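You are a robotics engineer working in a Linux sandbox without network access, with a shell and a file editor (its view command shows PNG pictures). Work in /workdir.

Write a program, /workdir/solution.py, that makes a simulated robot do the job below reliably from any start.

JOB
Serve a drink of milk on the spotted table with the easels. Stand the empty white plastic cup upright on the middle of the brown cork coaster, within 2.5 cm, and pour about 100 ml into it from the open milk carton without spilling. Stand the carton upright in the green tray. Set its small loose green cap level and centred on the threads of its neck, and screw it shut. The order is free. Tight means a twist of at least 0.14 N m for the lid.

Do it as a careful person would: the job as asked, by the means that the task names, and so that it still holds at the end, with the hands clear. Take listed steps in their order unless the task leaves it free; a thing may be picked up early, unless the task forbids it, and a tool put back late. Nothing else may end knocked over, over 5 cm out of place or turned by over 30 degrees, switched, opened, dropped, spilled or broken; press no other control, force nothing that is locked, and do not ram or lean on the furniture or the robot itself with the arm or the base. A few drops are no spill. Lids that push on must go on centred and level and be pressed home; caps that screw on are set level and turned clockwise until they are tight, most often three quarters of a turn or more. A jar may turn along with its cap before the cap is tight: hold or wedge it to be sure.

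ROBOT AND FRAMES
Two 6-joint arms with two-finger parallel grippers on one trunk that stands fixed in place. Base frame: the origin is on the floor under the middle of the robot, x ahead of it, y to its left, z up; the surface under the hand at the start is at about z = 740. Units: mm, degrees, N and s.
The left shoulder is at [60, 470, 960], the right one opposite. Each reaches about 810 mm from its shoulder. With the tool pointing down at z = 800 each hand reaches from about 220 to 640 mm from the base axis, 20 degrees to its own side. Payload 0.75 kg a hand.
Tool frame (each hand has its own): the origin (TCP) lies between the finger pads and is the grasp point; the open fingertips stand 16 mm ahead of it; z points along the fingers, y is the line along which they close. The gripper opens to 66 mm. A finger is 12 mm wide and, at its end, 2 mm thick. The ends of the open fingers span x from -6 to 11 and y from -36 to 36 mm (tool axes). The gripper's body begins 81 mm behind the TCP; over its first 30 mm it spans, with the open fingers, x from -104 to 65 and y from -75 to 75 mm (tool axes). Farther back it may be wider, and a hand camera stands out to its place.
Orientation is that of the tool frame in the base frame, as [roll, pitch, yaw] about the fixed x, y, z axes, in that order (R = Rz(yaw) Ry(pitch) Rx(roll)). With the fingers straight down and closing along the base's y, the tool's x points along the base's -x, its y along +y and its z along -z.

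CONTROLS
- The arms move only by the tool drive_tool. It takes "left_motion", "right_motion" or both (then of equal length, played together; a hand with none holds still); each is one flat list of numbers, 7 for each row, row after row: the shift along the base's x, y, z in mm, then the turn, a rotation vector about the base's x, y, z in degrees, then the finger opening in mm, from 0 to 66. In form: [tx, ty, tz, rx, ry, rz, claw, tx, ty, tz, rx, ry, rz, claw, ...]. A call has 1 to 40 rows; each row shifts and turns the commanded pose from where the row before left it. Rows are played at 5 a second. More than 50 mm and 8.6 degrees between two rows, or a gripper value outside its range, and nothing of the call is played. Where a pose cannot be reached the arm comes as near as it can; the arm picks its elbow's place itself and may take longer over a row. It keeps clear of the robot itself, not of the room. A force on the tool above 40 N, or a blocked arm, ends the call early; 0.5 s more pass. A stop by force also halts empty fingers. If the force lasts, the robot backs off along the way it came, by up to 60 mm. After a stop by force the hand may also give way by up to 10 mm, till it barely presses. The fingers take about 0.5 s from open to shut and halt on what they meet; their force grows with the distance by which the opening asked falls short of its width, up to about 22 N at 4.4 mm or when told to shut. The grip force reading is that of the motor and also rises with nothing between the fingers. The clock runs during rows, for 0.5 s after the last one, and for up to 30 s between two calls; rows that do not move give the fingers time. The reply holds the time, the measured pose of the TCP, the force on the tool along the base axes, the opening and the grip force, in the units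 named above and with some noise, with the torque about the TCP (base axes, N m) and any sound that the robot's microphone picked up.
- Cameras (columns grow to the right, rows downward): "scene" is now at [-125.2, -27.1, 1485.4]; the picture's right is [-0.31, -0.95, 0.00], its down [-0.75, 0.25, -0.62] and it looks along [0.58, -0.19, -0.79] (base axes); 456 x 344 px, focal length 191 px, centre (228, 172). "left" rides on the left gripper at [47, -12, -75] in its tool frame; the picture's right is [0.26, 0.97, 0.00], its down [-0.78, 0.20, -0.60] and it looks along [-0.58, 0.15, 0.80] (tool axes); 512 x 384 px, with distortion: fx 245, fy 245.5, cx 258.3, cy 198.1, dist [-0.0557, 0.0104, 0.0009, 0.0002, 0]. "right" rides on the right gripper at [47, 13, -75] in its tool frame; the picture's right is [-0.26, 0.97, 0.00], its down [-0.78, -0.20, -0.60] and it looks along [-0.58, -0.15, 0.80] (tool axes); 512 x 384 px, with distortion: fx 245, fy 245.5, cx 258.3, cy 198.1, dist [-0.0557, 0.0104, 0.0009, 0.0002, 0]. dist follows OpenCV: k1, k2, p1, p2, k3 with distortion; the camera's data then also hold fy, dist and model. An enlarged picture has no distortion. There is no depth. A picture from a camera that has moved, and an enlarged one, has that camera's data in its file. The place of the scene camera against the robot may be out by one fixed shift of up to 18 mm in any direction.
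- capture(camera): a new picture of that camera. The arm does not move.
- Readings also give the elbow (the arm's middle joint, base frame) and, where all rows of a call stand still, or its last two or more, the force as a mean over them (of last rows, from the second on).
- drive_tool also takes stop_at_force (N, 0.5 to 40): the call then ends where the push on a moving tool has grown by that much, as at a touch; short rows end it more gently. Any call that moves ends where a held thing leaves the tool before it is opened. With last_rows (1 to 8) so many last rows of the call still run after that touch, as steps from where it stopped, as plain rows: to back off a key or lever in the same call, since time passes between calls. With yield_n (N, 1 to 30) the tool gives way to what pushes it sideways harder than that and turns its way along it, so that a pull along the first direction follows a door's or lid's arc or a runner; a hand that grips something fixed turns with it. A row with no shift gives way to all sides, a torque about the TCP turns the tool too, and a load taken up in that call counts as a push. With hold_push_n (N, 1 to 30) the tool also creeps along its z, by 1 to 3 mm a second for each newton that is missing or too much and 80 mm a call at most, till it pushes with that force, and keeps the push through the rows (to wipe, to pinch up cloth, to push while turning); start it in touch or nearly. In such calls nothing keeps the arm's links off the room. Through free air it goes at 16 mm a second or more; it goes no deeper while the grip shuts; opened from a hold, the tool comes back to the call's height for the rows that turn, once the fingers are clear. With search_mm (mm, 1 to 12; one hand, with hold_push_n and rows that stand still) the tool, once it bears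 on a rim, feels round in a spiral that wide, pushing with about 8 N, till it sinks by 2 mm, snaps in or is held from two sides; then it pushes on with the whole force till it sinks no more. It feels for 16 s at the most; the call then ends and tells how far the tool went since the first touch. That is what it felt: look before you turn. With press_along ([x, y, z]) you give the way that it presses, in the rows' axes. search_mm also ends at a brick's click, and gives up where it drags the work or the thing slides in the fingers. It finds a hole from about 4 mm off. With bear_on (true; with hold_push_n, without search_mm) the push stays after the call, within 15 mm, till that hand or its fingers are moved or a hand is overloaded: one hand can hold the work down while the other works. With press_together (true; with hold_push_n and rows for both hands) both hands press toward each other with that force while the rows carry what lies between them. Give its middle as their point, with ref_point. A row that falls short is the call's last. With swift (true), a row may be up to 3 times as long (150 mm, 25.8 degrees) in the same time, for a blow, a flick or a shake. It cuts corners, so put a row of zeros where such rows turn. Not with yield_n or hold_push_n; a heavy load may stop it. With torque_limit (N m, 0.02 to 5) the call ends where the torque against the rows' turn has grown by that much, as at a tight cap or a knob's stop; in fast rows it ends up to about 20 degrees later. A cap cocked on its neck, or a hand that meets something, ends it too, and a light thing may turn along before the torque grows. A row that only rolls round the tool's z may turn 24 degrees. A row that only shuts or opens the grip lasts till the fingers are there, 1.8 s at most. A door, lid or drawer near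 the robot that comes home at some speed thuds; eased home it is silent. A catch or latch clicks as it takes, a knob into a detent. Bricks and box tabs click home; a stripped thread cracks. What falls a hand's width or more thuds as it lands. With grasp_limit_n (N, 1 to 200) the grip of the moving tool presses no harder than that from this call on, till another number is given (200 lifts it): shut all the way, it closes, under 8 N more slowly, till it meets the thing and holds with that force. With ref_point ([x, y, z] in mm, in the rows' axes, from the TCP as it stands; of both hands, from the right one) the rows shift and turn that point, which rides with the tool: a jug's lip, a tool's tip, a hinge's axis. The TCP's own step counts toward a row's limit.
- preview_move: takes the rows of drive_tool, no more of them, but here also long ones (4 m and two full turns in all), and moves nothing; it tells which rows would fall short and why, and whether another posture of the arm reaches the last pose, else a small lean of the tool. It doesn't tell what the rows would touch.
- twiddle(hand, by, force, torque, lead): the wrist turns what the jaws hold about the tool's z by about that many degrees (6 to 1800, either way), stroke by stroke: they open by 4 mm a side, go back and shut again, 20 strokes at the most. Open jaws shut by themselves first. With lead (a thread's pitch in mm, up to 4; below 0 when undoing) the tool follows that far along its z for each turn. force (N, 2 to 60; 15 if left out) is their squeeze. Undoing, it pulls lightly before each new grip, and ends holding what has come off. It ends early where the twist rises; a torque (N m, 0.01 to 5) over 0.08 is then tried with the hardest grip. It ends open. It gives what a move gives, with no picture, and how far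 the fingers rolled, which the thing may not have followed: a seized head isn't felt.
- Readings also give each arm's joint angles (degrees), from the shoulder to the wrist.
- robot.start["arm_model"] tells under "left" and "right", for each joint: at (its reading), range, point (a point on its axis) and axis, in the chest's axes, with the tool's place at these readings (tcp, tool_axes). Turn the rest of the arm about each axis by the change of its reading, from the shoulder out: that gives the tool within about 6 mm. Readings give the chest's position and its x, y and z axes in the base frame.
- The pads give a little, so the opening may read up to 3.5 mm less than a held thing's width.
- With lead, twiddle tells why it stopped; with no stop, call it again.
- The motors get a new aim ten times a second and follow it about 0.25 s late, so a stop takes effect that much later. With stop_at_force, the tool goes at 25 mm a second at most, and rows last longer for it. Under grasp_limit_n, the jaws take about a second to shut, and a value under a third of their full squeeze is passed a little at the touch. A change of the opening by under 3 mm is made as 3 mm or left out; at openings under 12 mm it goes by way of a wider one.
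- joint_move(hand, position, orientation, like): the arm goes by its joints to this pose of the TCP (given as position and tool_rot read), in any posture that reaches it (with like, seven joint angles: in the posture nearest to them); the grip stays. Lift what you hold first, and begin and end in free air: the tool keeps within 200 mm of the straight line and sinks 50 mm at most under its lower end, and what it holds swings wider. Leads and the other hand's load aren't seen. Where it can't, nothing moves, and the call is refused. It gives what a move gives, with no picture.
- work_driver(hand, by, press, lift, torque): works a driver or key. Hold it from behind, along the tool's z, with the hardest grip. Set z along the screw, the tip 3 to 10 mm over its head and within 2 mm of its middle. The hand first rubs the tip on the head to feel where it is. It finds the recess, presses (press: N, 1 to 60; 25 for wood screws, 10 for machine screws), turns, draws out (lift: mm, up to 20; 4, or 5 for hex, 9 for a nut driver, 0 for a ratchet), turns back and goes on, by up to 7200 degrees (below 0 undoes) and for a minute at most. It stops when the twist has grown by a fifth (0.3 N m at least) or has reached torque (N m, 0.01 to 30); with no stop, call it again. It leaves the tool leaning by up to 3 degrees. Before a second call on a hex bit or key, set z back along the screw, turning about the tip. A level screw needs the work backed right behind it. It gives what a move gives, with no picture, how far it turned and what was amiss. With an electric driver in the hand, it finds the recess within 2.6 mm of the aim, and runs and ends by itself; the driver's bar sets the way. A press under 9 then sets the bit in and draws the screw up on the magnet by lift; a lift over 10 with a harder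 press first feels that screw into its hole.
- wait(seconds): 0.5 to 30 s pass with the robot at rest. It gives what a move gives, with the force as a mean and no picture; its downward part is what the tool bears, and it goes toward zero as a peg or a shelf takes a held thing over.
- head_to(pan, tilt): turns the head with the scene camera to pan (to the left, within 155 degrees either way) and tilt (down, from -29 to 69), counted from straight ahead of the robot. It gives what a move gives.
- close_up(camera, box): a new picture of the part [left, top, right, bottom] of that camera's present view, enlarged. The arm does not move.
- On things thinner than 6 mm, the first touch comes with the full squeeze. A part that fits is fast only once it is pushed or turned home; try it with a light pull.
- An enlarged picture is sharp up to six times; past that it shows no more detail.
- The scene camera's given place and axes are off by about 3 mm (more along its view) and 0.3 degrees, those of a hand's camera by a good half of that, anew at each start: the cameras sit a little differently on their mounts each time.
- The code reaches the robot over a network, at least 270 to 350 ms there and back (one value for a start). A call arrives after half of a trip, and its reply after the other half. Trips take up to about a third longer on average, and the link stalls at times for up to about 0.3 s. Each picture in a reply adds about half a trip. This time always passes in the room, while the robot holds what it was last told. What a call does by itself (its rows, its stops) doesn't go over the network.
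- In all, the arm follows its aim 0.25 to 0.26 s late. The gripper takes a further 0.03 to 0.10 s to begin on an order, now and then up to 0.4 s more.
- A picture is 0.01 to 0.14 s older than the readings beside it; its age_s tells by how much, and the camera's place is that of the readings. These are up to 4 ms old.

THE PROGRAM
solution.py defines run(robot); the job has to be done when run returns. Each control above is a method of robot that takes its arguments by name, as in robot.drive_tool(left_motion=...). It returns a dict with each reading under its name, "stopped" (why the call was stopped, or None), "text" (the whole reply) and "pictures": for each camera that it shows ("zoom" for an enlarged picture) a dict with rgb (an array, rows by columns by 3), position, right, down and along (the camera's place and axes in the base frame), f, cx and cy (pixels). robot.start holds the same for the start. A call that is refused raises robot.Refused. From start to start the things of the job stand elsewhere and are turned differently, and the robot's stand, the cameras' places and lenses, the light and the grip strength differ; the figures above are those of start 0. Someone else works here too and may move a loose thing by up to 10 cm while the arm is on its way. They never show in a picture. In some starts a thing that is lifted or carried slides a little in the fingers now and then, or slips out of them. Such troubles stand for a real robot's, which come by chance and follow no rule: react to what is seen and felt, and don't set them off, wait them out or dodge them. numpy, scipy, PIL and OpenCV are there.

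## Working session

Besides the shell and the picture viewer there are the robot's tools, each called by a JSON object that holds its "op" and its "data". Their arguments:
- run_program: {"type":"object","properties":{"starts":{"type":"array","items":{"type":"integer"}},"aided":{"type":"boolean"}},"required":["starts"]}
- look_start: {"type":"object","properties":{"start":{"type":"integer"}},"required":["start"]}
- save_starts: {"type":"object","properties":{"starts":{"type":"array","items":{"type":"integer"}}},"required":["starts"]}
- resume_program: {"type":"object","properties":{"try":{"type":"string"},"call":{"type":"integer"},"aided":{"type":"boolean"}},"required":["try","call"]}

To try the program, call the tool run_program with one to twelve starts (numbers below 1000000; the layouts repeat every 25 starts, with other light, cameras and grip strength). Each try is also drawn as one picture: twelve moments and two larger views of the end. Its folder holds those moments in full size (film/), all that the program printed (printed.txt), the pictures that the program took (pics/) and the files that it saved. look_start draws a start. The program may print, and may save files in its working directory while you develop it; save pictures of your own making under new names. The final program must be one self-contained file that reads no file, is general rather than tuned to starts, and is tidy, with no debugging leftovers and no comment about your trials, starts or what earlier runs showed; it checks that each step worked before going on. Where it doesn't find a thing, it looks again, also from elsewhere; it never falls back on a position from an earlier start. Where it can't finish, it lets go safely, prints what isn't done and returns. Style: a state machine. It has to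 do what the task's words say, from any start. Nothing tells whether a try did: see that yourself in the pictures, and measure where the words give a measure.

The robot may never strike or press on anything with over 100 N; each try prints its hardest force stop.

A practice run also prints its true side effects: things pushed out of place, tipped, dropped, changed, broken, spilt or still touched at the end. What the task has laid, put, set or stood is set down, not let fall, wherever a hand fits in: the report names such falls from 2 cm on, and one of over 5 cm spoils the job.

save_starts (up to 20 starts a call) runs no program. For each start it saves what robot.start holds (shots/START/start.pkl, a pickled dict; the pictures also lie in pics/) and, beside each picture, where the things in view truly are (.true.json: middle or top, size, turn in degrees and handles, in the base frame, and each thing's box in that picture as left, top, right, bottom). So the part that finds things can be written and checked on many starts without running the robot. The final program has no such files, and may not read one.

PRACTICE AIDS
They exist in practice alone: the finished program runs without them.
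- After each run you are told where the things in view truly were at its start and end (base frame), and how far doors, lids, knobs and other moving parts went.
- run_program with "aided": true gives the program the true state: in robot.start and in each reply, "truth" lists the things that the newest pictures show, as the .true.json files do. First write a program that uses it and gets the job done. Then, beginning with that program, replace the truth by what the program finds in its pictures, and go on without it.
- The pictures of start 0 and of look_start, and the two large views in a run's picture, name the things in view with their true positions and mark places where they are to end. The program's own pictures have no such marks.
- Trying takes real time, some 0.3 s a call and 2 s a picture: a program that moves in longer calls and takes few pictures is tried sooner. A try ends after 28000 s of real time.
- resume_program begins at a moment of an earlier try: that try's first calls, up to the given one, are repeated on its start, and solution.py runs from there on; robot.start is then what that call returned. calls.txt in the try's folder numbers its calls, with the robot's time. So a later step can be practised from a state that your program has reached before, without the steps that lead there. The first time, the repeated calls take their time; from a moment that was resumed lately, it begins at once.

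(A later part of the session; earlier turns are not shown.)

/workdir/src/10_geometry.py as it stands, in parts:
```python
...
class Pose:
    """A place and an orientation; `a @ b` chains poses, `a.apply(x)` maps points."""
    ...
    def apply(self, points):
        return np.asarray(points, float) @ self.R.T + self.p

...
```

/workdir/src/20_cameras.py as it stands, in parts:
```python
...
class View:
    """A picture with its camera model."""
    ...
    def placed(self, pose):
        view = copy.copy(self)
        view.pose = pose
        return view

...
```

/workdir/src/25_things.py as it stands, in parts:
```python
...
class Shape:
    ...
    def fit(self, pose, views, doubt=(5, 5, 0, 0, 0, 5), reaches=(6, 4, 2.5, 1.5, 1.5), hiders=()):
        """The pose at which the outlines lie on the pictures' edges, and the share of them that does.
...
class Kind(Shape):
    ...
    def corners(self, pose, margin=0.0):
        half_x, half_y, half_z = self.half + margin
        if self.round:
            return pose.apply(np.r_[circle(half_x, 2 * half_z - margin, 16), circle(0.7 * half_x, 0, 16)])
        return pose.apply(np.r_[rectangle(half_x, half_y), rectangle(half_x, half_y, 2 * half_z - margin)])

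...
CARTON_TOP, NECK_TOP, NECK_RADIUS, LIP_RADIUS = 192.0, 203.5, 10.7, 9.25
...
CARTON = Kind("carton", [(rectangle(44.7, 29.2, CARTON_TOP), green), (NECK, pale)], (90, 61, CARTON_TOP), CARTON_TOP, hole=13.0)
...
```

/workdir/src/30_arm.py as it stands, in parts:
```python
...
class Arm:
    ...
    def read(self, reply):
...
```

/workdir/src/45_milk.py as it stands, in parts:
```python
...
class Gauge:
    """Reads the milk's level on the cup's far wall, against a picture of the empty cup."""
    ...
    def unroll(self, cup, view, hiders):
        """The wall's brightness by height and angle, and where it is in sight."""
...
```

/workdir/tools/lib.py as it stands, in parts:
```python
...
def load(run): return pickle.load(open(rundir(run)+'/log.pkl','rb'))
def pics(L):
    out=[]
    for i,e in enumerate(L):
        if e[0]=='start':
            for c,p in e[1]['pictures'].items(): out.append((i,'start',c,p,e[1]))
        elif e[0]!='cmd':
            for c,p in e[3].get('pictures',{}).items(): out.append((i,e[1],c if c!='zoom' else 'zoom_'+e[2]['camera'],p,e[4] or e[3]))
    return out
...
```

View /workdir/view/a.png

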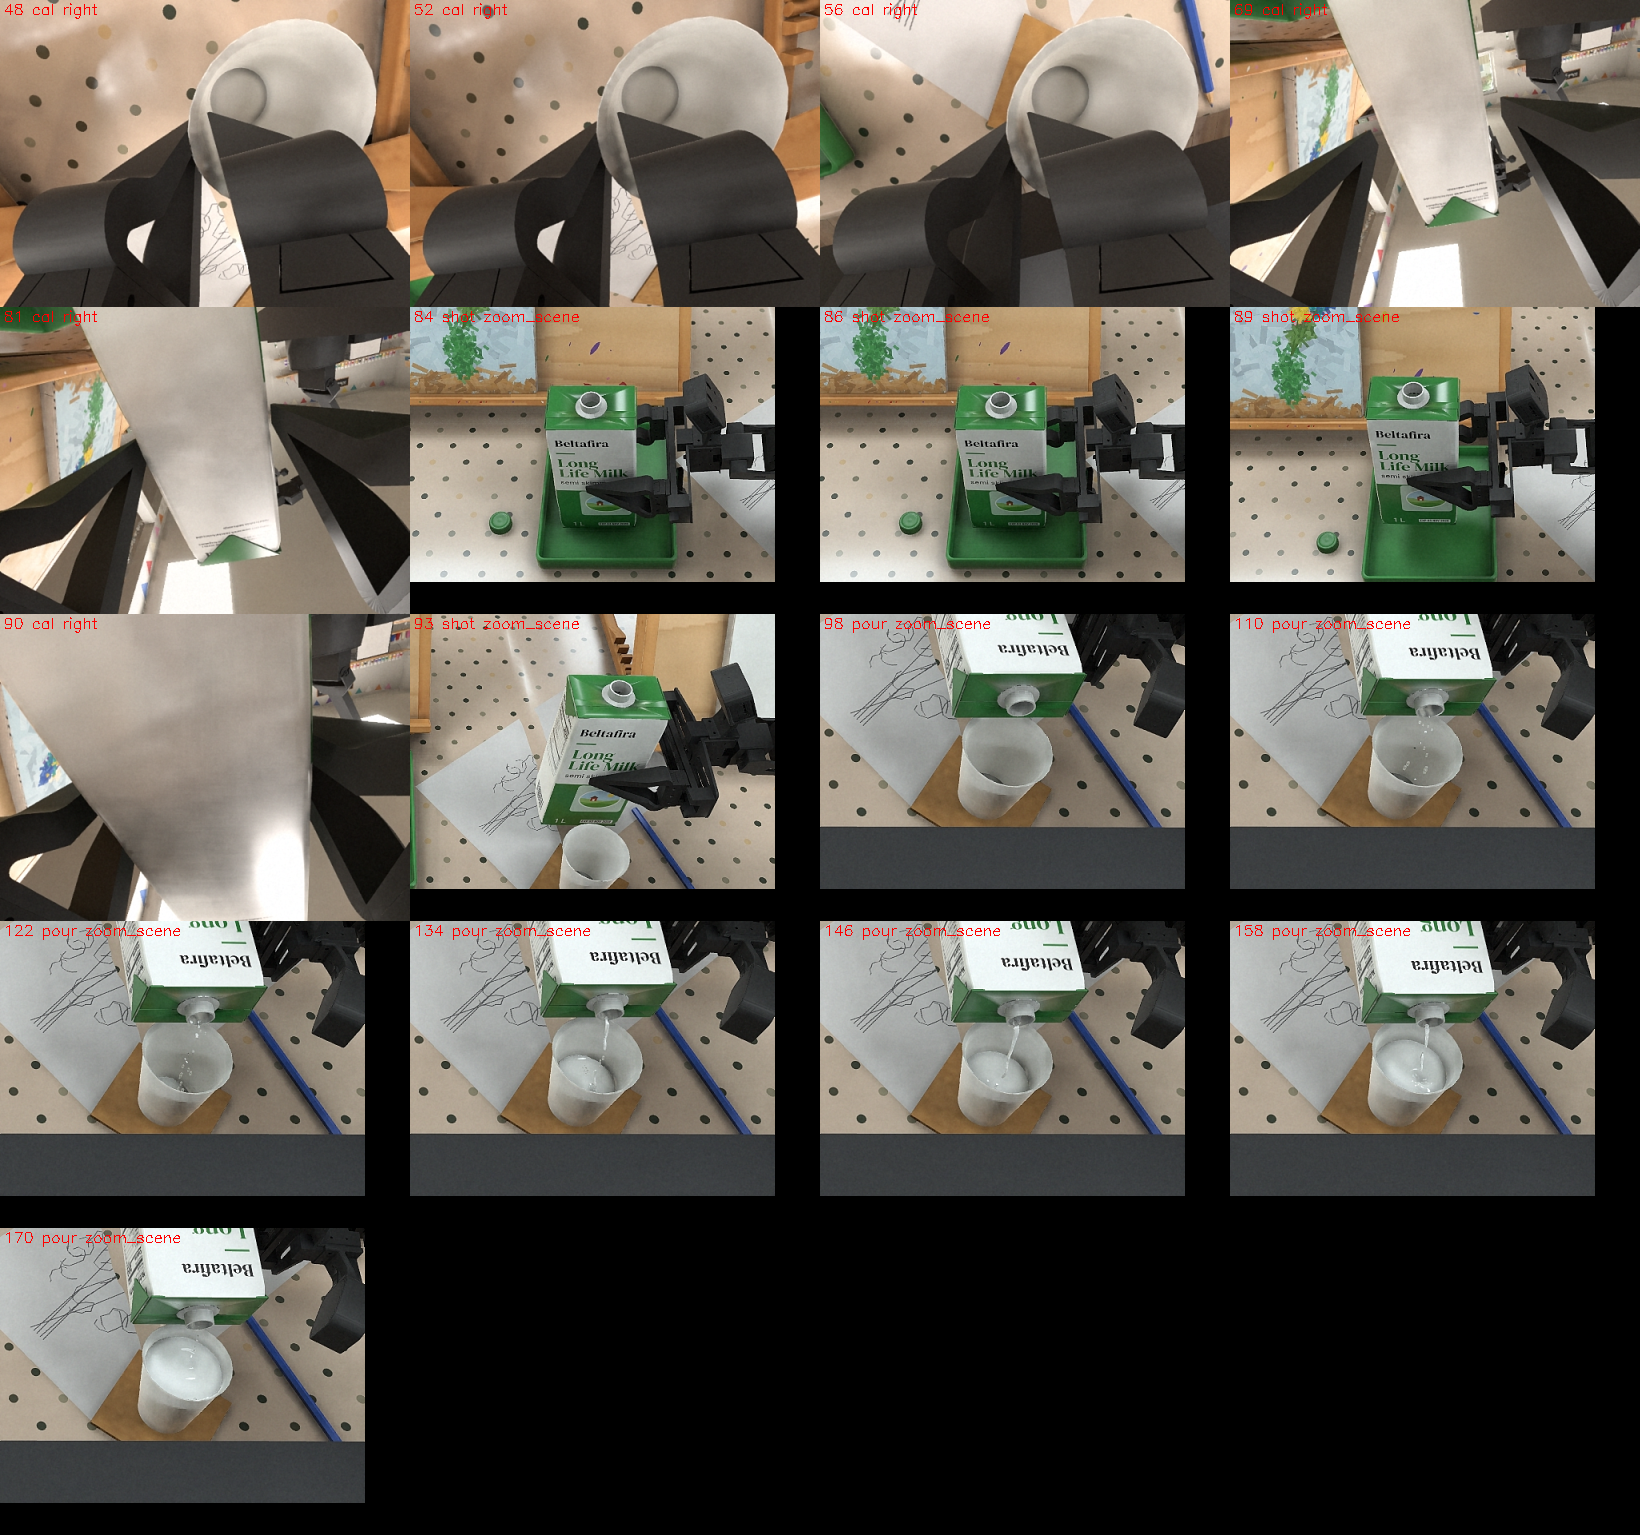

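```bash
cd /workdir; python - <<'E'
exec(open('/workdir/tools/lib.py').read())
L=load('015'); P=pics(L)
sp=[Pose(*e[3]) for e in L if e[0]=='cmd' and e[1]=='scene'][0]
g=None
for i,e in enumerate(L):
    if e[0]=='cmd' and e[1]=='pour':
        v=View(L[i-1][3]['pictures']['zoom']).placed(sp); c=Pose(*e[3][:2]); cup=Pose(e[3][2])
        if g is None: g=Gauge(cup,v)
        light,seen=g.unroll(cup,v,[CARTON.corners(c,3)]); ch=light-g.empty
        rise=np.ma.masked_array(ch[6:]-ch[:-6],~(seen[6:]&seen[:-6])); edge=np.where(rise.count(1)>=10,np.ma.median(rise,1).filled(0),0)
        r=np.argmax(edge); p,sh=CARTON.fit(c,[v],(3,3,3,1.5,1.5,1.5))
        t=[t for t in L[i-1][3]['truth'] if t['name'].startswith('long')][0]
        print(i,e[2],round(c.tilt,1),'lvl',g.HEIGHTS[r+3],round(edge[r],2),round(g.read(cup,v,[CARTON.corners(c,3)])),'fit',p.apply([0,0,NECK_TOP])-c.apply([0,0,NECK_TOP]),round(p.tilt,1),round(sh,2),t['tilt'],p.apply([0,0,101.7])-t['centre'])
E
```

```text
99 158.2 87.6 lvl 74.5 0.0 0 fit [ 1.86 -3.    0.95] 87.5 0.94 88 [ 5.41 -0.07  0.83]
102 159.9 91.4 lvl 35.0 0.01 0 fit [ 2.15 -2.92  1.09] 91.2 0.84 91 [ 5.64 -0.18  0.29]
105 161.6 92.2 lvl 17.5 0.01 0 fit [ 1.6  -2.9   1.35] 92.1 0.8 92 [5.3  0.53 0.93]
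108 163.2 92.9 lvl 64.0 0.01 0 fit [ 1.92 -3.27  0.92] 92.9 0.79 93 [ 5.54 -0.03  0.67]
111 164.9 94.2 lvl 70.0 0.01 0 fit [ 1.9  -3.1   1.02] 94.1 0.79 94 [5.88 0.02 0.7 ]
114 167.8 94.2 lvl 35.0 0.02 0 fit [ 1.76 -3.21  1.13] 94.0 0.79 94 [ 5.73 -0.1  -0.22]
117 172.1 94.2 lvl 4.0 0.04 0 fit [ 1.69 -3.34  1.37] 94.1 0.79 94 [ 5.66 -0.39  0.08]
120 173.8 94.6 lvl 4.5 0.08 4 fit [ 2.17 -3.3   1.04] 94.6 0.8 95 [ 6.35 -0.24  0.61]
123 176.6 94.6 lvl 4.0 0.23 3 fit [ 2.17 -3.41  1.1 ] 94.6 0.78 95 [ 6.35 -0.3  -0.32]
126 180.8 94.6 lvl 5.0 0.17 5 fit [ 2.49 -3.64  1.09] 94.7 0.77 95 [ 6.65 -0.7  -1.16]
129 182.6 96.8 lvl 12.5 0.24 18 fit [ 2.5  -3.09  0.34] 96.9 0.72 97 [ 6.31  0.14 -0.11]
132 185.5 96.8 lvl 21.5 0.22 34 fit [ 3.1  -3.    0.45] 97.0 0.73 97 [ 5.91  0.14 -0.87]
135 189.8 96.8 lvl 33.0 0.35 59 fit [ 3.93 -3.05  0.49] 97.3 0.74 97 [ 6.67 -0.96 -0.33]
138 191.5 97.0 lvl 34.5 0.35 62 fit [ 1.97 -3.2   0.79] 97.0 0.73 97 [ 6.01 -0.26 -0.23]
141 194.3 97.0 lvl 37.5 0.27 69 fit [ 1.5  -3.19  1.  ] 96.8 0.75 97 [ 6.58 -0.32 -0.3 ]
144 198.5 97.0 lvl 39.0 0.22 73 fit [ 1.35 -3.24  0.74] 97.0 0.73 97 [ 6.4  -0.38 -0.31]
147 200.2 97.9 lvl 39.0 0.33 73 fit [ 2.48 -3.27  0.29] 97.9 0.74 98 [ 6.56 -0.12 -0.92]
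150 203.0 97.9 lvl 43.5 0.21 84 fit [ 2.7  -3.36  0.79] 98.0 0.7 98 [ 6.78 -0.3  -0.41]
153 207.3 97.9 lvl 48.0 0.24 95 fit [ 3.07 -3.55  0.92] 98.0 0.7 98 [ 6.13 -0.53 -1.13]
156 209.0 99.9 lvl 49.0 0.22 98 fit [ 2.35 -3.36  0.55] 100.0 0.7 100 [ 6.91 -0.05 -0.79]
159 211.8 99.9 lvl 54.5 0.22 113 fit [ 2.38 -3.44  0.63] 100.0 0.72 100 [ 6.93 -0.18 -0.7 ]
162 216.1 99.9 lvl 58.5 0.18 124 fit [ 2.57 -3.58  0.78] 100.1 0.7 100 [ 7.09 -0.4  -0.33]
165 217.7 102.1 lvl 60.5 0.16 130 fit [ 2.7  -3.52  0.16] 102.3 0.69 102 [ 6.37  0.1  -0.57]
168 220.5 102.1 lvl 65.0 0.13 144 fit [ 2.51 -3.58  0.23] 102.3 0.67 102 [ 7.16 -1.02 -0.42]
171 224.8 102.1 lvl 67.5 0.12 152 fit [ 2.43 -3.65  0.4 ] 102.3 0.67 102 [ 7.09 -1.08 -1.25]
174 228.8 79.2 lvl 67.0 0.13 150 fit [ 1.86 -2.76  1.22] 79.0 0.93 79 [5.52 0.04 0.72]
177 236.8 0.7 lvl 66.5 0.11 149 fit [0. 0. 0.] 0.7 0.0 1 [5.86 2.41 3.03]
```

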